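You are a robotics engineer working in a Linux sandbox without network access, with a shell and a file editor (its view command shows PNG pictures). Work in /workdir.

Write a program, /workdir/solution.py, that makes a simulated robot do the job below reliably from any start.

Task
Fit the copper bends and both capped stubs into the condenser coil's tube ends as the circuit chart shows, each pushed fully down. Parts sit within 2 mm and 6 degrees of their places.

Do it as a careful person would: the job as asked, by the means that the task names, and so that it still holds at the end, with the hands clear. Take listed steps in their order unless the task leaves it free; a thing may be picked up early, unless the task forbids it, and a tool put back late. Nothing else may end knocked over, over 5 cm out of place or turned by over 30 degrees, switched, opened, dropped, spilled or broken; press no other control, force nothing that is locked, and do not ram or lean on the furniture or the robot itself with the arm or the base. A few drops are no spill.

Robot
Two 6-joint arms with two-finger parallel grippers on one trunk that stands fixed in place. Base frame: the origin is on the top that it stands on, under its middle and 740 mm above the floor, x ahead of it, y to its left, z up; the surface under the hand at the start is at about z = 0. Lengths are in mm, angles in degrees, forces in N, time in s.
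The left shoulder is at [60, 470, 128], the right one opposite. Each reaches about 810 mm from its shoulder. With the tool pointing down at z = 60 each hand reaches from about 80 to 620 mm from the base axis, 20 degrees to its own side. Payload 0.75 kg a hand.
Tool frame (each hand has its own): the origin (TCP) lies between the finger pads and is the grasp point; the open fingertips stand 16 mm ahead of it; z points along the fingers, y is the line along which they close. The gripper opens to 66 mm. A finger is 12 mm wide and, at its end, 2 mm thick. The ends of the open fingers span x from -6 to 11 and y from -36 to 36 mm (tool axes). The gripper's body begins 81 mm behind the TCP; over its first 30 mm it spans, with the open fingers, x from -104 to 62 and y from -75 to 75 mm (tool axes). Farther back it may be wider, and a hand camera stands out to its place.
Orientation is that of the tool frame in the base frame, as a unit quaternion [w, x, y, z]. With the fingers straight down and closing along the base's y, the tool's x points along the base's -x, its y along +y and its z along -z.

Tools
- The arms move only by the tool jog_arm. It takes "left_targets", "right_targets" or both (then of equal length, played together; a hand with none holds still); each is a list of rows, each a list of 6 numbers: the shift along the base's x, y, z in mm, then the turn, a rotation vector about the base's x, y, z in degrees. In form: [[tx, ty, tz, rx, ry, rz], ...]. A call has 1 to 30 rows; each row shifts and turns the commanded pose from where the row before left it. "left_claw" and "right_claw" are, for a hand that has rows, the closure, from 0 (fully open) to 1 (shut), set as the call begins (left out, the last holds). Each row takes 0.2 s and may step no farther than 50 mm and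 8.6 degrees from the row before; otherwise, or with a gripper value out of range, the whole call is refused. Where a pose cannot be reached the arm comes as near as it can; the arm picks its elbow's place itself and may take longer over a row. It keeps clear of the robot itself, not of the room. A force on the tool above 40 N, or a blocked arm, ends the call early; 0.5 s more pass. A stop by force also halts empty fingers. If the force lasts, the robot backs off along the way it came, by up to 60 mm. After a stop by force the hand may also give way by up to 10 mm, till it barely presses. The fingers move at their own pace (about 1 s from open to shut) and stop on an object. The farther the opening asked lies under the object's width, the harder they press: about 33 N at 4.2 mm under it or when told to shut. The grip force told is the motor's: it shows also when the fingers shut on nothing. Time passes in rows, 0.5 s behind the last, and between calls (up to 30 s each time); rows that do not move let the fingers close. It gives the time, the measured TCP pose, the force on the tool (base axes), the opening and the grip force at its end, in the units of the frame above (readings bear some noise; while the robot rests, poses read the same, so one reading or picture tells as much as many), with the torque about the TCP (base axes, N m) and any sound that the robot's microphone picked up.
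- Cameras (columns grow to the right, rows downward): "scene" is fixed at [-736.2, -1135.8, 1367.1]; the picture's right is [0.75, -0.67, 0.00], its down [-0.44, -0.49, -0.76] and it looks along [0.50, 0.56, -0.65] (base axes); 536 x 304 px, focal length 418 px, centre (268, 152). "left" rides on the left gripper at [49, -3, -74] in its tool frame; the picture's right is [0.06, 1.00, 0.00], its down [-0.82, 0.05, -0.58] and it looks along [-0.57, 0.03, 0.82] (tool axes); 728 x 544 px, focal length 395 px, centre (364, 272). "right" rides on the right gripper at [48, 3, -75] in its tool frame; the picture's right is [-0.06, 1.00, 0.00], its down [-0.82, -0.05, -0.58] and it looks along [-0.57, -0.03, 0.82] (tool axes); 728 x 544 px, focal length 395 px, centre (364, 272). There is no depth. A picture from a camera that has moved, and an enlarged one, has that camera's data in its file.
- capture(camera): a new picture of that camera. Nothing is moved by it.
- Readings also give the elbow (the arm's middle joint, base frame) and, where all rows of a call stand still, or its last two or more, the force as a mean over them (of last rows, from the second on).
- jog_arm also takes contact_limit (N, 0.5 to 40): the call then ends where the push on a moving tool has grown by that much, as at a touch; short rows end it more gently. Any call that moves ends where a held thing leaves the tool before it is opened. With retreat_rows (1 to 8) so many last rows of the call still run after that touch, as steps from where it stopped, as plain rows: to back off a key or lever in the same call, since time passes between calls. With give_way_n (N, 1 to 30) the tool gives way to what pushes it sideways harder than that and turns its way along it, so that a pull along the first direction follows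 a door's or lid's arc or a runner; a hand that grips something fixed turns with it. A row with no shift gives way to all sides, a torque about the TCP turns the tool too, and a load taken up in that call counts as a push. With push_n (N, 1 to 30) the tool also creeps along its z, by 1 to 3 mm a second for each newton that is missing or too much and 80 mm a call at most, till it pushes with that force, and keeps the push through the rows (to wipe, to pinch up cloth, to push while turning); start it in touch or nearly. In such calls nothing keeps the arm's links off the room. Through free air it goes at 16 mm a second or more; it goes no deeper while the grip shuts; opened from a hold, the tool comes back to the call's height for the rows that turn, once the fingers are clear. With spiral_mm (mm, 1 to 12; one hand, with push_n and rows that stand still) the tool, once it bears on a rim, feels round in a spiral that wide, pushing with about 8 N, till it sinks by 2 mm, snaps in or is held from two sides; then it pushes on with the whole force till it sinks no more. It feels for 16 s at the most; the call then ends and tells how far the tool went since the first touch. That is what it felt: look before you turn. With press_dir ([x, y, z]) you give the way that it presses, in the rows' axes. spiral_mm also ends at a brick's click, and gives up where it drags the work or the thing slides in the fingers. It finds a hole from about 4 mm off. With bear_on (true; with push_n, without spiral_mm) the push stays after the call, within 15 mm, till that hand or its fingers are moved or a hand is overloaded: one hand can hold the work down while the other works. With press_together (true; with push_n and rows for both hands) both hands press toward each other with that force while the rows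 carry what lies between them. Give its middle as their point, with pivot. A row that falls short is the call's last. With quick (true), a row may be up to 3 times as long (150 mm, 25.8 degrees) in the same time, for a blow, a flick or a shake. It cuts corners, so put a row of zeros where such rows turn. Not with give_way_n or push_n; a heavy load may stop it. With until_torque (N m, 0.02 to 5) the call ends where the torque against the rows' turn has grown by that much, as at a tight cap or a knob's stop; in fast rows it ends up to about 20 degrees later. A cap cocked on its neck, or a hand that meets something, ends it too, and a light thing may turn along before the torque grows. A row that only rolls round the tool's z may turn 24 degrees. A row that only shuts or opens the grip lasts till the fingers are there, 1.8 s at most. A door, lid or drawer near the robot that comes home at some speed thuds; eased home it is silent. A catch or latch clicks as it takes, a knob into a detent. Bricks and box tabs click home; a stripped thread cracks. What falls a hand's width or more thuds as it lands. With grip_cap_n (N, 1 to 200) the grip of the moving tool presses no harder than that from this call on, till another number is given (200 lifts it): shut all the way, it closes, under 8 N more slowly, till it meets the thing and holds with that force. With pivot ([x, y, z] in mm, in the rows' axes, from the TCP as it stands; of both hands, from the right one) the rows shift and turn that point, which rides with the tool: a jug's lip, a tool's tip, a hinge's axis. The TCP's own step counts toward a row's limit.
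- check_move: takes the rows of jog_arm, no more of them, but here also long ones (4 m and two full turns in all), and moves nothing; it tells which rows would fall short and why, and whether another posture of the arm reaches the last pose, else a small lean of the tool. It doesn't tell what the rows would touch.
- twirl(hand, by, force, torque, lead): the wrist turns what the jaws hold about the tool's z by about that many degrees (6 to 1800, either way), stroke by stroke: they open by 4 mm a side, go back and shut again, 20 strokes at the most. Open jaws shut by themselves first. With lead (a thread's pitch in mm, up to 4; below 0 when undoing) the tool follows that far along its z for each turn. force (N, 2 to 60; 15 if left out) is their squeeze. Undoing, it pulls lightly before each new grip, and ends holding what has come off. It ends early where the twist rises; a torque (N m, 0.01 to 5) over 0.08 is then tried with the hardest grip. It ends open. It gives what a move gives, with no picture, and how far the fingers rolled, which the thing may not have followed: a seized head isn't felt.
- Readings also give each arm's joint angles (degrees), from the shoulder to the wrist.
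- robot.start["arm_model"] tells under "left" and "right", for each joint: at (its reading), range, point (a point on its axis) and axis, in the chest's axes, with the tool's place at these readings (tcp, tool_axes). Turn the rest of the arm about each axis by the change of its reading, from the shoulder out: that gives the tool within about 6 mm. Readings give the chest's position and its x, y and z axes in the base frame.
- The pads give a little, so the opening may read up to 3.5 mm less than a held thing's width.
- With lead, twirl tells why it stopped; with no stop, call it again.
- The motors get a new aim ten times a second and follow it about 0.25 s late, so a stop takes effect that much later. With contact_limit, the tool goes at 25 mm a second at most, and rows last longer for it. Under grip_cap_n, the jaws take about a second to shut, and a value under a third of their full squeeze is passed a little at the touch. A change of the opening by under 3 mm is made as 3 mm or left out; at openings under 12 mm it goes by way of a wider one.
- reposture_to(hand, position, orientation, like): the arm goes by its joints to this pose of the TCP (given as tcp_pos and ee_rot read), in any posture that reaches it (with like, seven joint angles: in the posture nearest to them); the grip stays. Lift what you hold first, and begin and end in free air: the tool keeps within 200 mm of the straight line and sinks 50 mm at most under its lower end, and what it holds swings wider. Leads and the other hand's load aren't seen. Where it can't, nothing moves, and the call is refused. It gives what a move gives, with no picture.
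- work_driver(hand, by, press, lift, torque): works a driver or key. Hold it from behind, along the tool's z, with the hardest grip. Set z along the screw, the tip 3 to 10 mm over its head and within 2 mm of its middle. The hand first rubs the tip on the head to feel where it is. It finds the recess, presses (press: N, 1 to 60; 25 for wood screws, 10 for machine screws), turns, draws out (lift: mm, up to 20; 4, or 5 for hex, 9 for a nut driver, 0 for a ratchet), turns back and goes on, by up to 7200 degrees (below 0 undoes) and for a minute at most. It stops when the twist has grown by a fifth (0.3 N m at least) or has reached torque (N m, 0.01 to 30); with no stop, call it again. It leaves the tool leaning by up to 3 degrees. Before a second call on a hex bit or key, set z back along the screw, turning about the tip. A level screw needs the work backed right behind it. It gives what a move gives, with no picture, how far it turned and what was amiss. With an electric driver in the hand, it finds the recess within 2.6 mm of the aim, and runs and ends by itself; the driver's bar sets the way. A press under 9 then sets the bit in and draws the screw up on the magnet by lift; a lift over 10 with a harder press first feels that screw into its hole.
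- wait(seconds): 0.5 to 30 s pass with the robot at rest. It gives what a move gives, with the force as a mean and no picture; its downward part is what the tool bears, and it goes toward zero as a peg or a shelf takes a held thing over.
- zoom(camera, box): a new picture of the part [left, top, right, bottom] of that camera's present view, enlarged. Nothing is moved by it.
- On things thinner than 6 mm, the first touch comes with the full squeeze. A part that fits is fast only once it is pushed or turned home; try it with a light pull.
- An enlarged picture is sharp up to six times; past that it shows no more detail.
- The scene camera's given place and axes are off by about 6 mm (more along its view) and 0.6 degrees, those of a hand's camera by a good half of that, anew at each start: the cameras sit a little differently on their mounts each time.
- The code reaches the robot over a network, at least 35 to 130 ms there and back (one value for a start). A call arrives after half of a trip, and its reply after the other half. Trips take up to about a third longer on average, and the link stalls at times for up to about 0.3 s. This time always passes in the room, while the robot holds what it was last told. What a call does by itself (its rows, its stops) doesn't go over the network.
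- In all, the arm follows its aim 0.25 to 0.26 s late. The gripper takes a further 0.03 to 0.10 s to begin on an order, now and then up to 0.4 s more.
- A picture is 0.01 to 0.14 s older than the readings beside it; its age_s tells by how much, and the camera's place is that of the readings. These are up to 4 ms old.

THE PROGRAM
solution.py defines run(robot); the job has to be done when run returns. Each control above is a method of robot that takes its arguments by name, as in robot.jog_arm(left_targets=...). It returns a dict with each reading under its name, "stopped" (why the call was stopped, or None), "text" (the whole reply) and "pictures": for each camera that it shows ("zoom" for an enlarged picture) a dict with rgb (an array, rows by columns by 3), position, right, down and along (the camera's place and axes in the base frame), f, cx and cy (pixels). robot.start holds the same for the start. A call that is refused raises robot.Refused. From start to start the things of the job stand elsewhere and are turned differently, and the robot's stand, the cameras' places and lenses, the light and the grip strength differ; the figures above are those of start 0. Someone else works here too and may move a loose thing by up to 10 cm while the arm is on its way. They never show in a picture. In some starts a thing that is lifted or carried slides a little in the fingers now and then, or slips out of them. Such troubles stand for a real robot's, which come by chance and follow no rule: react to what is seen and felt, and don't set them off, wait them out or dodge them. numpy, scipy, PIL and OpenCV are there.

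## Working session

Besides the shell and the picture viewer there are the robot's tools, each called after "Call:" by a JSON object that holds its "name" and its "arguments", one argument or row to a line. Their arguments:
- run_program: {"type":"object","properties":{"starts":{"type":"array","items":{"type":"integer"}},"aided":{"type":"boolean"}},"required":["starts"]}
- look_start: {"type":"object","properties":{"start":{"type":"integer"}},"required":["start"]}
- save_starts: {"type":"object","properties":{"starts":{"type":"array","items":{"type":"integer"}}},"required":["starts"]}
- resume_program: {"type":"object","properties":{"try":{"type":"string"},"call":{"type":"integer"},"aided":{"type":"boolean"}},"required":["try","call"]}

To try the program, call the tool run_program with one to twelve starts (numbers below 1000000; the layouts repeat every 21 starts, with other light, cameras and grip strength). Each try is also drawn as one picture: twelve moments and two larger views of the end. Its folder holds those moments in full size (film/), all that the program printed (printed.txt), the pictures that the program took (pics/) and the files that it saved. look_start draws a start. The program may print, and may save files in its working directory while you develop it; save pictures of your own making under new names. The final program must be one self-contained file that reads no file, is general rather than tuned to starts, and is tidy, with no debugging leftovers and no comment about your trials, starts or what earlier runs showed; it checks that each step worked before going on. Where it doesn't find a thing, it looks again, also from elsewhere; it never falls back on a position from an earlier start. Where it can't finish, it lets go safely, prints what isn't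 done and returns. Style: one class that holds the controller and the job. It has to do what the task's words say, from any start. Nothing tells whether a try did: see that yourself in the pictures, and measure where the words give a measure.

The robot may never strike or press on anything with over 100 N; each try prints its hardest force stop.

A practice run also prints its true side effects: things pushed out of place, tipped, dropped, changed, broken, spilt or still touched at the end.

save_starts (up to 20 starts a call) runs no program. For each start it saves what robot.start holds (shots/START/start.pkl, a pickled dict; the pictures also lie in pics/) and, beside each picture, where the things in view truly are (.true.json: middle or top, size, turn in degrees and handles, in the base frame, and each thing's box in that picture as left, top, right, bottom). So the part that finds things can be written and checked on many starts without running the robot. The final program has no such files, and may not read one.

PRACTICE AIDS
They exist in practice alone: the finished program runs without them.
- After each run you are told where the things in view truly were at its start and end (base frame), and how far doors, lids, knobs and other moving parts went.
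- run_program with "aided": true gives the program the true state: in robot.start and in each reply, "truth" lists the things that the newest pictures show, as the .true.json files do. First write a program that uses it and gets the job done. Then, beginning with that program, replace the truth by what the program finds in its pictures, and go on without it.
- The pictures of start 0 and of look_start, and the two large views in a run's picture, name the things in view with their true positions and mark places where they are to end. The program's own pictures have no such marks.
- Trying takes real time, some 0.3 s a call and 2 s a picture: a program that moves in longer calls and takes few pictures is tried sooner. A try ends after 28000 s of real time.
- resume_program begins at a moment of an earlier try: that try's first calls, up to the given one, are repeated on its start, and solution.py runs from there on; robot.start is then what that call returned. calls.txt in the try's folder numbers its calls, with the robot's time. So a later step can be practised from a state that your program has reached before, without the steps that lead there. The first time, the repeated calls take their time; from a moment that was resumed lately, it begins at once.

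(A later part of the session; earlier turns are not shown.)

```bash
cd /workdir/src && sed -n 1,92p 40_core.py; cat 45_bearings.py 50_find.py
```

```text
class CoilFitter:
    """Drives both arms and does the job."""

    def __init__(self, robot):
        self.robot = robot
        self.state = dict(robot.start)
        chest = np.array(self.state["chest position"])
        self.arm = {h: arm_of(self.state["arm_model"][h], chest) for h in HANDS}
        self.mount = {h: inv(self.reading(h)) @ self.camera_of(self.state["pictures"][h]) for h in HANDS}
        self.lens = {h: Record(f=p["f"], centre=np.array([p["cx"], p["cy"]]) - 0.5, size=p["rgb"].shape[1::-1])
                     for h, p in self.state["pictures"].items()}
        self.mount_shift = {h: np.zeros(3) for h in HANDS}
        self.play = {h: np.zeros(6) for h in HANDS}
        self.flaws = {h: np.zeros(len(ARM_SPREAD)) for h in HANDS}
        self.coil = self.coil_guess = pose([280, 0, COIL_TOP])
        self.sightings, self.slots, self.loose, self.held, self.not_found = [], [], [], None, 0
        self.room, self.out, self.dice = fixtures(self.coil), None, np.random.default_rng(0)
        self.doubt = np.diag(np.r_[ARM_SPREAD, ARM_SPREAD, COIL_SPREAD] ** 2)

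    # ------------------------------------------------------------ readings and calibration

    def call(self, name, **arguments):
        reply = getattr(self.robot, name)(**arguments)
        self.state.update({key: value for key, value in reply.items() if key != "pictures"})
        return reply

    @staticmethod
    def camera_of(picture):
        u, _, v = np.linalg.svd(np.array([picture["right"], picture["down"], picture["along"]]).T)
        return pose(picture["position"], u @ v)

    def reading(self, hand):
        """The tool pose as the motors tell it."""
        w, x, y, z = self.state[hand + "_ee_rot"]
        return pose(self.state[hand + "_tcp_pos"], Rotation.from_quat([x, y, z, w]).as_matrix())

    def joints(self, hand):
        return inverse(self.arm[hand], self.reading(hand))

    def true_pose(self, hand, q, flaws=None):
        """Where the tool really is at these joint readings."""
        flaws = self.flaws[hand] if flaws is None else flaws
        return shifted(forward(self.arm[hand], q + flaws[:6] + flaws[12:18] * q / 100)[0], flaws[18] * UP)

    def tool(self, hand):
        return self.true_pose(hand, self.joints(hand))

    def joints_for(self, hand, T):
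        """The joint readings at which the tool really is at T."""
        flaws = self.flaws[hand]
        return (inverse(self.arm[hand], shifted(T, -flaws[18] * UP)) - flaws[:6]) / (1 + flaws[12:18] / 100)

    def eye(self, hand):
        """The hand camera's real pose in the tool frame."""
        return nudge(shifted(self.mount[hand], self.mount_shift[hand]), self.flaws[hand][6:12])

    def camera_model(self, hand, q):
        """The camera's pose at these joint readings, how it changes with each calibration value, and its scatter."""
        flaws = self.flaws[hand]
        tool, points, axes = forward(self.arm[hand], q + flaws[:6] + flaws[12:18] * q / 100)
        camera, R = tool @ self.eye(hand), tool[:3, :3]
        by_joint = np.vstack([np.radians(np.cross(axes, camera[:3, 3] - points)).T, axes.T])
        jacobian, at = np.zeros((6, len(self.doubt))), HANDS.index(hand) * len(flaws)
        jacobian[:, at:at + len(flaws)] = np.c_[by_joint, np.kron(np.eye(2), R), by_joint * q / 100, np.eye(6)[2]]
        jacobian[:2, -3:-1] = -np.eye(2)
        jacobian[:, -1] = -np.r_[np.radians(np.cross(UP, camera[:3, 3] - self.coil[:3, 3])), UP]
        scatter = by_joint @ by_joint.T * 0.06 ** 2 + np.diag([0.25] * 3 + [0.08] * 3) ** 2
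        return shifted(camera, flaws[18] * UP), jacobian, scatter

    def calibrate(self):
        """Fits both arms' flaws and the coil's place to all sightings of the coil."""
        prior = np.diag(1 / np.r_[ARM_SPREAD, ARM_SPREAD, COIL_SPREAD] ** 2)
        for _ in range(3):
            values = np.r_[self.flaws["left"], self.flaws["right"], gap(self.coil, self.coil_guess)[[0, 1, 5]]]
            normal, pull = prior.copy(), -prior @ values
            for seen in self.sightings:
                camera, jacobian, scatter = self.camera_model(seen.hand, seen.q)
                error, weight = gap(self.coil @ seen.camera, camera), np.linalg.inv(seen.noise + scatter)
                if len(self.sightings) > 8 and seen is not self.sightings[-1]:
                    weight /= 1 + error @ weight @ error / 30
                normal += jacobian.T @ weight @ jacobian
                pull += jacobian.T @ weight @ error
            self.doubt = np.linalg.inv(normal)
            values += self.doubt @ pull
            self.flaws = dict(zip(HANDS, values[:-3].reshape(2, -1)))
            self.coil = nudge(self.coil_guess, np.r_[values[-3:-1], 0, 0, 0, values[-1]])
        self.room = fixtures(self.coil)

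    # ------------------------------------------------------------ moving

    def jog(self, hand, path, rest=0):
        """Takes the joints along a path of readings, making up for their play. Tells whether nothing stopped them."""

    def get_bearings(self):
        """Finds the coil with each hand's camera from several sides, which also calibrates the arms."""
        for hand in HANDS:
            self.jog(hand, self.swing(hand, self.joints(hand), self.joints_for(hand, self.parked(hand))))
        for hand in HANDS:
            side, views, sighted = SIDE[hand], [self.look(hand)], 0
            for x, y, z, yaw, pitch in COIL_VIEWS:
                T = pose(self.coil[:3, 3] * [1, 1, 0] + [x, side * y, z]) @ turn(y=pitch, z=side * yaw) @ DOWN
                if sighted == 5 or (z < 280 and not sighted) or not self.travel(hand, T):
                    continue
                views.append(self.look(hand))
                self.sight_fingers(hand, views)
                views[-1].camera = self.camera_model(hand, views[-1].q)[0]
                span = 18 if sighted else 45 if self.sightings else np.array([70, 130])
                sighted += self.sight_coil(views[-1], span)
            if sighted < 3:
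                return False
        return True
    # ------------------------------------------------------------ finding the parts

    def unobstructed(self, eye, points):
        """Which points can be seen from the eye with no fixture in the way."""
        way = points[:, None] + unit(eye - points)[:, None] * np.arange(12, 220, 14)[:, None]
        return (distance_to(self.room, way.reshape(-1, 3)).reshape(len(points), -1) > 0).all(1)

    def shows(self, view, points):
        return (in_picture(view, points) & sample(view.free, project(view, points))
                & self.unobstructed(view.camera[:3, 3], points))

    def evidence(self, view):
        """For each colour of the parts, a picture that is 1 where it shows, -1 where not, and 0 where that is open."""
        _, red_blue, red_green, warm = view.colours.transpose(2, 0, 1)
        red, size = (warm > 0.2) & (red_blue < 1.25 * red_green), 2 * int(view.f / 220) + 1
        masks = {"copper": (warm > COPPER) & ~red, "red": red, "blue": warm < BLUE}
        images = {colour: view.free * (2 * cv2.morphologyEx(mask.astype(np.float32), cv2.MORPH_CLOSE,
                                                            np.ones((size, size), np.uint8)) - 1)
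                  for colour, mask in masks.items()}
        fixed = [("copper", (-27, -192, -END_HEIGHT), (27, 192, 1)), ("blue", (-46, 205, -COIL_TOP), (46, 265, -100)),
                 ("blue", (-46, -265, -COIL_TOP), (46, -205, -100))]
        for colour, low, high in fixed:
            points = apply(self.coil, box_points(low, high, 20))
            points = points[depth(view, points) > 15]
            if len(points) > 2:
                cv2.fillConvexPoly(images[colour], cv2.convexHull(project(view, points).astype(np.int32)), 0)
        for slot in self.slots:
            if slot.filled:
                self.blank(view, slot.part, self.place_of(slot), images)
        return images

    @staticmethod
    def blank(view, part, T, images):
        """Wipes a part out of the pictures of evidence."""
        line = apply(T, part.line)
        if depth(view, line).min() > 15:
            thickness = int(2.8 * part.radii.max() * view.f / depth(view, line).mean())
            for image in images.values():
                cv2.polylines(image, [project(view, line).astype(np.int32)], False, 0, max(1, thickness))

    def on_floor(self, spot):
        """The point under a spot on the table or tray."""
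        local = apply(inv(self.coil), spot)
        return np.r_[spot[:2], 10.0 * (abs(local[0] + 140) < 50 and 30 < abs(local[1]) < 310)]

    def detect(self, view, part, images):
        """The loose parts of one kind that a view shows, with rough poses. They are wiped out of the evidence."""
        found, marks = [], images[part.colour[-1]]
        count, labels = cv2.connectedComponents((marks > 0).astype(np.uint8))
        for label in np.flatnonzero(np.bincount(labels.ravel()) > 40)[1:]:
            for _ in range(3):
                rows, columns = np.nonzero((labels == label) & (marks > 0))
                if len(rows) < 40:
                    break
                spot = on_level(view, [columns.mean(), rows.mean()], part.height * (0.6 if part.span else 0.8))
                area = len(rows) * (depth(view, spot) / view.f) ** 2
                if not (-300 < spot[0] < 520 and abs(spot[1]) < 640 and depth(view, spot) < 560
                        and angle_between(view.camera[:3, 3] - spot, UP) < 52
                        and max(120, 25 * (part.span - 30)) < area < (4000 if part.span else 800)):
                    break
                score, T = match_shape(view, images, part, self.on_floor(spot), part.resting)[0]
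                if score < 0.6 or distance_to(self.room, np.array([[*middle_of(part, T)[:2], 28]]))[0] < 3:
                    break
                found.append(Record(part=part, pose=T, quality=score * min(1, 250 / depth(view, spot)), failures=0,
                                    staged=False))
                self.blank(view, part, T, images)
        return found

    def update_parts(self, view):
        """Brings the list of loose parts in line with a view."""
        images = self.evidence(view)
        coloured = np.max(list(images.values()), 0) >= 0
        for part in PARTS:
            found = self.detect(view, part, images)
            for item in [item for item in self.loose if item.part is part]:
                line = apply(item.pose, part.line[part.line[:, 2] > 13][::3])
                shown = self.shows(view, line) & (depth(view, line) < 480)
                matches = sample(coloured, project(view, line))[shown].mean() if shown.any() else 1
                near = [new for new in found
                        if np.linalg.norm((middle_of(part, new.pose) - middle_of(part, item.pose))[:2]) < 20]
                if near:
                    found = without(found, near[0])
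                    if near[0].quality > item.quality or matches < 0.5:
                        item.pose, item.quality = near[0].pose, near[0].quality
                elif shown.mean() > 0.5 and matches < 0.25:
                    self.loose = without(self.loose, item)
                elif part is not BEND:
                    self.blank(view, part, item.pose, images)
            self.loose += found

    def missing(self):
        """How many of the parts still to be fitted aren't on the list of loose ones."""
        return sum(max(0, sum(slot.part is part and not slot.filled for slot in self.slots)
                       - sum(item.part is part for item in self.loose)) for part in PARTS)

    def survey(self, looks=8):
        """Looks over the table, each time from where most of what is unseen shows, till all parts are found."""
        cells = np.stack(np.meshgrid(np.arange(-140, 440, 30), np.arange(-555, 560, 30), 25.0), -1).reshape(-1, 3)
        cells = cells[distance_to(self.room, cells) > 4]
        weights = 1 / (1 + (np.hypot((cells[:, 0] - 120) / 170, cells[:, 1] / 430)) ** 6)
        options, things = [], self.things()
        for hand, x, y, yaw in itertools.product(HANDS, (20, 130, 240, 340), (40, 160, 280, 400), range(0, 360, 60)):
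            T = pose([x, y * SIDE[hand], 250] + self.dice.uniform(-20, 20, 3)) @ turn(y=15, z=yaw) @ DOWN
            q = self.posture(hand, T)
            if q is not None and self.clearance(hand, q, 66, things) > TRAVEL_ROOM:
                view = Record(**vars(self.lens[hand]), camera=T @ self.eye(hand))
                view.rgb, rays = view.open, unit(view.camera[:3, 3] - cells)
                seen = in_picture(view, cells, 30) & sample(view.open, project(view, cells)) & (rays[:, 2] > 0.68)
                seen[seen] = self.unobstructed(view.camera[:3, 3], cells[seen]) if seen.any() else False
                options.append(Record(hand=hand, tool=T, seen=seen))
        for _ in range(looks):
            if not self.missing() or not options:
                return
            best = max(options, key=lambda option: weights[option.seen].sum() * (1 + 0.5 * (option.hand is self.out)))
            options = without(options, best)
            self.grip(best.hand, 66)
            if self.travel(best.hand, best.tool):
                self.update_parts(self.look(best.hand))
                weights[best.seen] *= 0.15

    def look_over(self, hand, points, face=UP):
        """Takes a hand to where its camera shows these points and this face well, and brings the list in line."""
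        things, start, options = self.things(), self.joints(hand), []
        for height, lean, yaw in itertools.product((115, 165, 215), (0, 15, 30, -15), range(0, 360, 30)):
            T = pose(points.mean(0)) @ turn(y=lean, z=yaw) @ DOWN @ pose([0.32 * height - 10, 0, -height])
            q = self.posture(hand, T)
            if q is not None:
                edge_on = max(0, 0.35 - abs(face @ unit((T @ self.eye(hand))[:3, 3] - points.mean(0))))
                options.append((np.linalg.norm((q - start) * [1, 1, 1, 1, 1, 0.4]) + height / 2 + abs(lean)
                                + 300 * edge_on + self.dice.uniform(0, 25), q, T))
        for _, q, T in sorted(options, key=lambda option: option[0]):
            if (self.clearance(hand, q, 66, things) > 15
                    and self.unobstructed((T @ self.eye(hand))[:3, 3], points).mean() > 0.9):
                self.grip(hand, 66)
                if not self.travel(hand, T):
                    return False
                self.update_parts(self.look(hand))
                return True
        return False

    def refine(self, view, part, T, spread, reaches=(3, 2, 1.2, 0.7), covers=()):
        return fit(view, lambda eye: part_outline(eye, part), T, spread, middle_of(part, T), reaches, covers)

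    def inspect(self, item, hands):
        """Looks at a loose part from near by and finds its exact pose."""
        part = item.part
        for hand in hands:
            if self.look_over(hand, apply(item.pose, part.line[part.line[:, 2] > 10][::4]), item.pose[:3, 1]):
                break
        else:
            return False
        if not any(other is item for other in self.loose):
            return False
        view = self.look_at(hand, apply(item.pose, part.line))
        images = self.evidence(view)
        guesses = match_shape(view, images, part, self.on_floor(middle_of(part, item.pose)), part.resting)
        best, tried, covers = None, [], self.things(item)
        for score, T in guesses:
            if score < guesses[0][0] - 0.2 or len(tried) == 4:
                break
            if all(angle_between(T[:3, 2], other[:3, 2]) > 12 for other in tried):
                tried.append(T)
                result = self.refine(view, part, T, [5, 5, 4, 8, 8, 8] if part.span else [5, 5, 0.7, 1, 1, 1],
                                     (5, 4, 3, 2, 1.2, 0.7), covers)
                if result and (best is None or result.length * result.share > best.length * best.share):
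                    best = result
        if best is None or best.share < SURE or best.length < 40:
            item.quality *= 0.5
            return False
        item.pose, item.quality = best.pose, 1 + best.share
        return True
```

```bash
cd /workdir/src && cat 60_plan.py 70_handle.py 80_job.py; cat ../dev_base.py ../e5.py
```

```text
    # ------------------------------------------------------------ planning

    def place_of(self, slot):
        """The pose of the part that sits fully down in a slot."""
        ends = ENDS[list(slot.ends)]
        along = ends[0] - ends[-1]
        return self.coil @ pose(ends.mean(0) - SEAT * UP) @ turn(z=np.degrees(np.arctan2(along[1], along[0])))

    def effort(self, hand, T, width, things):
        """How awkward it is to bring the tool to T and away again; infinite where it can't be done."""
        postures = []
        for way in (T, shifted(T, HOVER * UP), T @ pose(-HOVER * UP), T @ pose(-15 * UP)):
            postures.append(self.posture(hand, way))
            if postures[-1] is None:
                return np.inf
        room = np.inf
        for q in postures:
            room = min(room, self.clearance(hand, q, width, things))
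            if room < -2.5:
                return np.inf
        return 3 * max(0, 1 - room / 6) ** 2 + max(0, 45 - postures[1][2]) / 10 + max(0, abs(postures[0][5]) - 140) / 20

    def seating(self, hand, slot, tool):
        """The effort and the pose of the easiest way to seat a part that the tool holds so (in the part's frame)."""
        things, width = self.things(slot), 22 if slot.part.span else 26
        goals = [self.place_of(slot) @ turn(z=yaw) for yaw in slot.part.yaws]
        return min(((self.effort(hand, goal @ tool, width, things)
                     + 0.3 * (goal @ tool)[1, 0] * np.sign((goal[1, 3] - self.coil[1, 3])), goal) for goal in goals),
                   key=lambda option: option[0])

    def stages(self, item, slot):
        """Free places to set a part down for a better hold, with what it will cost to go on from each."""
        part, things, here = item.part, self.things(item), item.pose[:3, 3]
        grid = np.stack(np.meshgrid(np.arange(-340, 60, 22), np.arange(-396, 400, 22), -COIL_TOP), -1).reshape(-1, 3)
        spots = apply(self.coil, grid)
        room = distance_to(self.room, spots + 30 * UP, things, floor=False)
        spots = spots[room > 22][np.argsort((np.linalg.norm(spots - here, axis=1) / 8 - np.minimum(room, 60))[room > 22])]
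        plain = [grasp for grasp in part.grasps if grasp.cost < 0.5]
        takers = [(hand, grasp) for hand in HANDS for grasp in plain if self.seating(hand, slot, grasp.tool)[0] < 4]
        raisers = [(hand, grasp) for hand in HANDS for grasp in part.grasps if grasp.raises]
        levels = [(6, turn(), 1, takers), (14, turn(), 1, list(itertools.product(HANDS, plain))),
                  (20, turn(x=90) @ pose([0, 7, -part.height / 2]), 6, raisers)]
        return Record(spots=spots, things=things, levels=levels, part=part, known={})

    def staging(self, hand, stages, tool, opening, limit=np.inf):
        """The cost and the pose of the best way to set down a part that the tool holds so."""
        part, things = stages.part, stages.things
        for level, (cost, attitude, leeway, next_holds) in enumerate(stages.levels):
            best, good = (np.inf, None), 0
            flips = [attitude @ turn(z=yaw) for yaw in (0, 180)]
            dips = [max(0, -lowest(moved(T @ tool, gripper_balls(opening)))) for T in flips]
            flips = [shifted(T, dip * UP) for T, dip in zip(flips, dips) if dip <= leeway]
            for (index, spot), yaw, T in itertools.product(enumerate(stages.spots), range(0, 360, 30), flips):
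                if cost >= limit or good > 12 or best[0] < cost + 0.5:
                    break
                P = pose(spot) @ turn(z=yaw) @ T
                if self.posture(hand, P @ tool) is None:
                    continue
                if (level, index, yaw) not in stages.known:
                    free = distance_to(self.room, apply(P, part.line[::3]), things, floor=False).min() > TUBE + 6
                    stages.known[level, index, yaw] = free and (next_holds is None or any(
                        self.effort(other, P @ grasp.tool, grasp.opening, things) < 2.2 for other, grasp in next_holds))
                if stages.known[level, index, yaw]:
                    effort = cost + self.effort(hand, P @ tool, opening, things)
                    good += effort < np.inf
                    best = (effort, P) if effort < best[0] else best
            if best[1] is not None:
                return best
        return np.inf, None

    def plan(self, item, slot):
        """The hand and the grasp that get a loose part into its slot, or nearer to it, most easily."""
        things, options, best = self.things(item), [], (np.inf, None)
        for grasp, hand in itertools.product(item.part.grasps, HANDS):
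            T = item.pose @ grasp.tool
            if T[2, 2] < -0.5 and grasp.cost + 6 * (not grasp.straight) < best[0]:
                cost = grasp.cost + self.effort(hand, T, grasp.opening, things) - 0.5 * T[2, 2]
                cost += min(item.failures, 3) * self.dice.uniform(0, 1.5)
                if cost < np.inf:
                    options.append((cost, hand, grasp))
                if grasp.straight and cost < best[0]:
                    total = cost + self.seating(hand, slot, grasp.tool)[0]
                    best = (total, Record(hand=hand, grasp=grasp, direct=True)) if total < best[0] else best
        stages = None
        for cost, hand, grasp in sorted(options, key=lambda option: option[0] - 8 * option[2].raises)[:24]:
            if cost + 6 < best[0]:
                stages = stages or self.stages(item, slot)
                total = cost + self.staging(hand, stages, grasp.tool, grasp.opening, best[0] - cost)[0]
                best = (total, Record(hand=hand, grasp=grasp, direct=False)) if total < best[0] else best
        return best

    # ------------------------------------------------------------ handling

    def let_go(self, hand, opening):
        """Opens the fingers and draws them back."""
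        self.grip(hand, opening)
        self.held = None
        self.shift(hand, -HOVER * self.tool(hand)[:3, 2])

    def holding(self):
        return self.held is not None and -5.5 < self.state[self.held.hand + "_width"] - self.held.grasp.width < 3

    def see_hold(self):
        """Finds how the part sits in the fingers. Tells whether that is sure."""
        held, part, tool = self.held, self.held.part, self.tool(self.held.hand)
        view = self.look_at(held.hand, apply(tool @ held.pose, part.line), 16)
        R, pinch = np.kron(np.eye(2), tool[:3, :3]), apply(tool, [FINGER_MIDDLE, 0, 8])
        prior, best = R @ np.diag(1 / np.array([2.5, 0.8, 2.5, 4, 4, 3]) ** 2) @ R.T, None
        for drop, swing in itertools.product((0, 4, 8, -4), (0, 6, -6, 13, -13, 21, -21, 32, -32)):
            guess = nudge(tool @ held.pose, np.r_[-drop * UP, swing * tool[:3, 1]], pinch)
            result = fit(view, lambda eye: part_outline(eye, part), guess, prior, pinch, (3, 2, 1.2, 0.7))
            if result is not None and (best is None or result.length * result.share > best.length * best.share + 3):
                best = result
            if best is not None and best.share > 0.93 and best.length > 66 and swing < -6:
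                break
        if best is None or best.share < SURE:
            return False
        held.pose = inv(view.camera @ inv(view.eye)) @ best.pose
        return best.length * best.share > 48

    def pick(self, item, hand, grasp):
        """Takes a loose part up. Tells whether the hand holds it."""
        part, tip = item.part, [FINGER_MIDDLE, 0, FINGERTIP]
        self.grip(hand, grasp.opening)
        if not self.travel(hand, item.pose @ grasp.tool @ pose(-HOVER * UP)):
            return False
        view = self.look_at(hand, apply(item.pose, part.line))
        found = self.refine(view, part, item.pose, [4, 4, 3, 1.5, 1.5, 3], (5, 3, 2, 1.2, 0.7), self.things(item))
        if found is None or found.share < SURE:
            return False
        item.pose = found.pose
        T = item.pose @ grasp.tool
        if self.reach(hand, T @ pose(-18 * UP), tip, 2) and self.reach(hand, T, tip, 1.2, 5):
            self.grip(hand, 0)
            self.held = Record(hand=hand, item=item, part=part, pose=inv(self.tool(hand)) @ item.pose, grasp=grasp)
        if not self.holding():
            self.let_go(hand, grasp.opening)
            return False
        self.loose = without(self.loose, item)
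        self.shift(hand, HOVER * UP)
        return True

    def carry(self, goal):
        """Brings the held part above the goal. Tells whether it got there."""
        held = self.held
        return self.holding() and self.travel(held.hand, shifted(goal, HOVER * UP) @ inv(held.pose), held) and self.holding()

    def put_down(self, slot):
        """Sets the held part on the table, so that it can be taken anew; failing that, on what is below it."""
        held, hand, item = self.held, self.held.hand, self.held.item
        self.see_hold()
        stages, hanging = self.stages(item, slot), pose(R=(DOWN @ held.pose)[:3, :3])
        stages.levels.append((30, shifted(hanging, -lowest(part_balls(held.part, hanging)) * UP), np.inf, None))
        for _ in range(3):
            goal = self.staging(hand, stages, inv(held.pose), held.grasp.opening)[1]
            if goal is not None and self.carry(goal):
                self.see_hold()
                self.reach(hand, shifted(goal, 7 * UP) @ inv(held.pose), held.pose[:3, 3], 2)
                break
        for _ in range(5):
            if not self.holding():
                return
            self.press(hand, 3)
            if self.state[hand + "_force"][2] > 2 or lowest(part_balls(held.part, self.tool(hand) @ held.pose)) < 1:
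                break
        item.pose, item.quality, item.staged = self.tool(hand) @ held.pose, 0.3, True
        self.loose.append(item)
        self.shift(hand, 2 * UP)
        self.let_go(hand, held.grasp.opening)

    def push_in(self, goal):
        """Pushes the held part down into the tube ends, wiggling it where it sticks. Tells whether it went in."""
        hand, tips = self.held.hand, self.held.pose[:3, 3]
        miss = np.zeros(3)
        for force, wiggle in ((5, 0), (6, 1.5), (7, 2.5), (10, 3)):
            way = np.r_[np.zeros((2, 3)), np.tile(wiggle * circle(6), (2 if wiggle else 1, 1)), np.zeros((2, 3))]
            self.press(hand, force, np.diff(way - miss * [1, 1, 0], axis=0, prepend=0))
            miss = apply(self.tool(hand), tips) - goal[:3, 3]
            if miss[2] < 3:
                self.press(hand, 10, np.zeros((4, 3)))
                return True
            if not self.holding() or miss[2] > SEAT - 1 and (wiggle or np.linalg.norm(miss[:2]) > 2.5):
                break
        return False

    def insert(self, slot):
        """Puts the held part into its slot and lets go. Tells whether it is in there."""
        held, hand = self.held, self.held.hand
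        effort, goal = self.seating(hand, slot, inv(held.pose))
        if effort == np.inf or not self.carry(goal):
            return False
        covers = np.r_[self.things(), part_balls(held.part, self.tool(hand) @ held.pose)]
        self.sight_coil(self.look(hand), covers=covers)
        goal = min((self.place_of(slot) @ turn(z=yaw) for yaw in slot.part.yaws),
                   key=lambda option: np.linalg.norm(gap(option, goal)))
        for attempt in range(4):
            if not (self.holding() and self.see_hold()):
                return False
            T, aside = goal @ inv(held.pose), np.r_[self.dice.normal(0, 0.5, 2), 0] * (attempt > 1)
            if self.effort(hand, T, 22, self.things()) == np.inf:
                return False
            if self.reach(hand, shifted(T, aside + (SEAT + 6) * UP), held.pose[:3, 3], 0.8) and self.push_in(goal):
                proud = self.standing_proud(hand, slot)
                if proud < 4 or attempt == 3:
                    self.shift(hand, 4 * UP)
                    self.let_go(hand, 22 if held.part.span else 26)
                    return True
            if self.holding():
                self.shift(hand, (goal[2, 3] + HOVER - (self.tool(hand) @ held.pose)[2, 3]) * UP)
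        return False

    def standing_proud(self, hand, slot):
        """How far the part in a slot stands above its place as the hand sees it now; infinite if it isn't there."""
        part, place = slot.part, self.place_of(slot)
        view = self.look_at(hand, apply(place, part.line))
        results = [fit(view, lambda eye: part_outline(eye, part, SEAT + 1 - rise), shifted(place, rise * UP),
                       [1, 1, 3, 2, 2, 1], middle_of(part, place), (3, 2, 1.2, 0.7), self.things(slot))
                   for rise in (0, 4, 8)]
        best = max((result for result in results if result is not None and result.share > SURE),
                   key=lambda result: result.length * result.share, default=None)
        return np.inf if best is None else middle_of(part, best.pose)[2] - middle_of(part, place)[2]

    def press_home(self, slot):
        """Presses on the top of the part in a slot with the shut fingers."""
        things = self.things(slot)
        tops = [(self.place_of(slot) @ pose(slot.part.height * UP) @ turn(z=yaw) @ DOWN
                 @ pose([-FINGER_MIDDLE, 0, -FINGERTIP]), yaw % 180 != 90) for yaw in range(0, 360, 45)]
        options = [(self.effort(hand, T, 0, things) + 2 * along + (hand != self.out), hand, T)
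                   for hand in HANDS for T, along in tops]
        effort, hand, T = min(options, key=lambda option: option[0])
        if effort < np.inf and self.travel(hand, shifted(T, HOVER * UP)):
            self.grip(hand, 0)
            if self.reach(hand, shifted(T, 14 * UP), [FINGER_MIDDLE, 0, FINGERTIP], 1):
                self.press(hand, 8)
                self.press(hand, 22)
            self.shift(hand, HOVER * UP)
            self.grip(hand, 66)

    # ------------------------------------------------------------ the job

    def hands_for(self, T):
        return sorted(HANDS, key=lambda hand: -SIDE[hand] * T[1, 3] - 120 * (hand == self.out))

    def check(self, slot, proud=np.inf):
        """Makes sure that a slot's part is there and fully down, and presses it home where it isn't."""
        place = self.place_of(slot)
        points = apply(place, slot.part.line[slot.part.line[:, 2] > 28][::4])
        slot.filled, unseen = True, 0
        for _ in range(5):
            if proud < FULLY_DOWN or unseen == 2:
                break
            if proud < np.inf:
                self.press_home(slot)
            hand = next((hand for hand in self.hands_for(place) if self.look_over(hand, points, place[:3, 1])), None)
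            proud = self.standing_proud(hand, slot) if hand else np.inf
            unseen += proud == np.inf
        slot.filled, slot.down = proud < np.inf, proud < FULLY_DOWN

    def look_for_dropped(self, slot):
        """Looks below the hand for a part that has slipped out of it."""
        held, self.held = self.held, None
        spot = (self.tool(held.hand) @ held.pose)[:3, 3]
        self.grip(held.hand, 66)
        if np.linalg.norm((spot - self.place_of(slot)[:3, 3])[:2]) < 10:
            self.check(slot)
        if not slot.filled:
            self.look_over(held.hand, np.array([[*spot[:2], 30]]))

    def fill(self, slot):
        """Fits a part into a slot, by way of the table where it has to be taken anew."""
        for _ in range(14):
            items = [item for item in self.loose if item.part is slot.part]
            if self.missing() > self.not_found or not items:
                self.survey()
                items = [item for item in self.loose if item.part is slot.part]
            self.not_found = self.missing()
            if slot.filled or not items:
                return
            item = min(items, key=lambda item: 200 * (item.failures // 2) - item.pose[1, 3] - 1000 * item.staged)
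            item.staged = False
            way = self.inspect(item, self.hands_for(item.pose)) and self.plan(item, slot)[1]
            if not (way and self.pick(item, way.hand, way.grasp)):
                item.failures += 1
            elif way.direct and self.insert(slot):
                slot.filled = True
                self.check(slot, self.standing_proud(way.hand, slot))
            elif self.holding():
                self.put_down(slot)
            if self.held:
                self.look_for_dropped(slot)

    def do_job(self):
        if not self.get_bearings():
            return
        self.slots = [Record(part=BEND if k < 8 else (CROSSOVER, BLUE_STUB, RED_STUB)[k - 8], ends=ends, filled=False,
                             down=False) for k, ends in enumerate(CHART)]
        for slot in self.slots * 3:
            if not slot.filled:
                self.fill(slot)
        self.park(self.out)

import pickle, time, sys, traceback, builtins
np.set_printoptions(precision=2, suppress=True, linewidth=220)
_LOG = []
def say(*a):
    s = ' '.join(str(x) for x in a); _LOG.append(s)
class Dev(CoilFitter):
    def __init__(self, robot):
        self.n = 0; self.views = []; self.calls = []; self.start_truth = robot.start.get('truth')
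        super().__init__(robot)
    def call(self, name, **kw):
        r = super().call(name, **kw); self.n += 1
        self.calls.append((name, kw, {k: v for k, v in r.items() if k not in ('pictures', 'truth')}))
        if r.get('stopped'): say(self.n, 'STOP', r['stopped'][:150])
        return r
    def look(self, hand, *a, **k):
        v = super().look(hand, *a, **k); v.n = self.n; v.state = {k: x for k, x in self.state.items() if k not in ('pictures', 'arm_model', 'text')}
        self.views.append(v); return v
    def save(self):
        vs = []
        for v in self.views:
            d = {k: x for k, x in vars(v).items() if k not in ('rgb', 'colours', 'free', 'fit')}
            d['free'] = np.packbits(v.free); vs.append(d)
        keep = {k: x for k, x in vars(self).items() if k not in ('robot', 'views', 'state')}
        keep['state'] = {k: x for k, x in self.state.items() if k != 'pictures'}
        pickle.dump(dict(views=vs, me=keep), open('dev.pkl', 'wb'))
        open('log.txt', 'w').write('\n'.join(_LOG) + '\n')
def run(robot):
    me = Exp(robot)
    try: me.main()
    except Exception: say(traceback.format_exc()); print(traceback.format_exc()[-700:])
    me.save()
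def show(part,T): return f"{part.name[:5]}{middle_of(part,T).round(1).tolist()}y{np.degrees(np.arctan2(T[1,0],T[0,0])):.0f}t{angle_between(T[:3,2],UP):.0f}"
def r1(a): return np.round(a,1).tolist()
_fit=fit
def fit(view,outline,T,*a,**k):
    r=_fit(view,outline,T,*a,**k); view.fits=getattr(view,'fits',[])+[r and (int(r.length),round(float(r.share),2))]; return r
class Exp(Dev):
    def call(self,name,**kw):
        r=super().call(name,**kw)
        if 'out of reach' in r['text']: self.note(' OUT OF REACH',[l for l in r['text'].split('\n') if 'out of reach' in l])
        return r
    def fits(self):
        f=getattr(self.views[-1],'fits',[]); g=sorted([x for x in f if x],key=lambda x:-x[0]*x[1]); return f"v{self.views[-1].n} n{len(f)} {f[:1]} best{g[:1]}"
    def truth(self,near):
        return ' '.join(f"TRUE{t['centre']}y{t['yaw']:.0f}t{t['tilt']}" for t in self.state.get('truth') or [] if np.linalg.norm(np.array(t['centre'])-near)<30)
    def note(self,*a): say(self.n,f"{self.state['time_s']:.0f}s",*a)
    def mark(self,part,T): self.views[-1].parts=[(part.name,T)]
    def get_bearings(self):
        r=super().get_bearings(); self.note('bearings',r,len(self.sightings),r1(self.coil[:3,3]),r1(self.flaws['left'][:12]),r1(self.flaws['right'][:12])); return r
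    def survey(self,*a):
        super().survey(*a); self.note('survey missing',self.missing(),' '.join(show(i.part,i.pose) for i in self.loose))
    def inspect(self,item,hands):
        r=super().inspect(item,hands); self.mark(item.part,item.pose); self.note('inspect',r,show(item.part,item.pose),self.fits(),self.truth(middle_of(item.part,item.pose))); return r
    def plan(self,item,slot):
        t=time.time(); c,p=super().plan(item,slot); self.note('plan',slot.ends,round(c,1),p and f"{p.hand} g{p.grasp.cost:.1f} w{p.grasp.width:.0f} direct={p.direct}",f'{time.time()-t:.0f}s'); return c,p
    def pick(self,item,hand,grasp):
        r=super().pick(item,hand,grasp); self.mark(item.part,item.pose); self.note('pick',r,show(item.part,item.pose),self.fits(),'w',self.state[hand+'_width'],r and r1(gap(self.held.pose,inv(grasp.tool)))); return r
    def see_hold(self):
        held=self.held; b=held.pose; r=super().see_hold(); T=self.tool(held.hand)@held.pose; self.mark(held.part,T); self.note(' hold',r,r1(gap(held.pose,b)),self.fits(),show(held.part,T),self.truth(middle_of(held.part,T))); return r
    def travel(self,hand,T,held=None):
        r=super().travel(hand,T,held)
        if not r: self.note(' TRAVEL FAILED',hand,r1(T[:3,3]),r1(gap(self.tool(hand),T)))
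        return r
    def reach(self,hand,T,point,*a):
        r=super().reach(hand,T,point,*a)
        if not r: self.note(' REACH FAILED',hand,r1(T[:3,3]),r1(gap(self.tool(hand),T)))
        return r
    def sight_coil(self,view,*a,**k):
        r=super().sight_coil(view,*a,**k)
        if not r or view.chi>15: self.note(' coil',r,getattr(view,'chi',None),getattr(view,'fits',None))
        return r
    def push_in(self,goal):
        self.goal=goal; self.tr=[r1(apply(self.tool(self.held.hand),self.held.pose[:3,3])-goal[:3,3])]; r=super().push_in(goal); self.note(' push',r,*self.tr); self.goal=None; return r
    def press(self,hand,force,*a,**k):
        P=self.held.pose[:3,3] if self.held else [FINGER_MIDDLE,0,FINGERTIP]; b=apply(self.tool(hand),P); super().press(hand,force,*a,**k); e=apply(self.tool(hand),P)
        if getattr(self,'goal',None) is not None: self.tr.append(f"{force}N{r1(e-self.goal[:3,3])}F{self.state[hand+'_force'][2]:.0f}")
        else: self.note(' press',force,'from',r1(b),'to',r1(e),'F',self.state[hand+'_force'],'w',self.state[hand+'_width'])
    def put_down(self,slot):
        item=self.held.item; super().put_down(slot); self.note('put_down',show(item.part,item.pose))
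    def insert(self,slot):
        r=super().insert(slot); self.note('insert',r,slot.ends); return r
    def look_for_dropped(self,slot):
        self.note('DROPPED at',r1((self.tool(self.held.hand)@self.held.pose)[:3,3])); super().look_for_dropped(slot); self.note('after drop missing',self.missing())
    def standing_proud(self,hand,slot):
        r=super().standing_proud(hand,slot); self.mark(slot.part,self.place_of(slot)); self.note(' proud',round(r,2),self.fits(),self.truth(middle_of(slot.part,self.place_of(slot)))); return r
    def main(self): self.do_job(); self.note('END',[s.ends for s in self.slots if not s.down])
```

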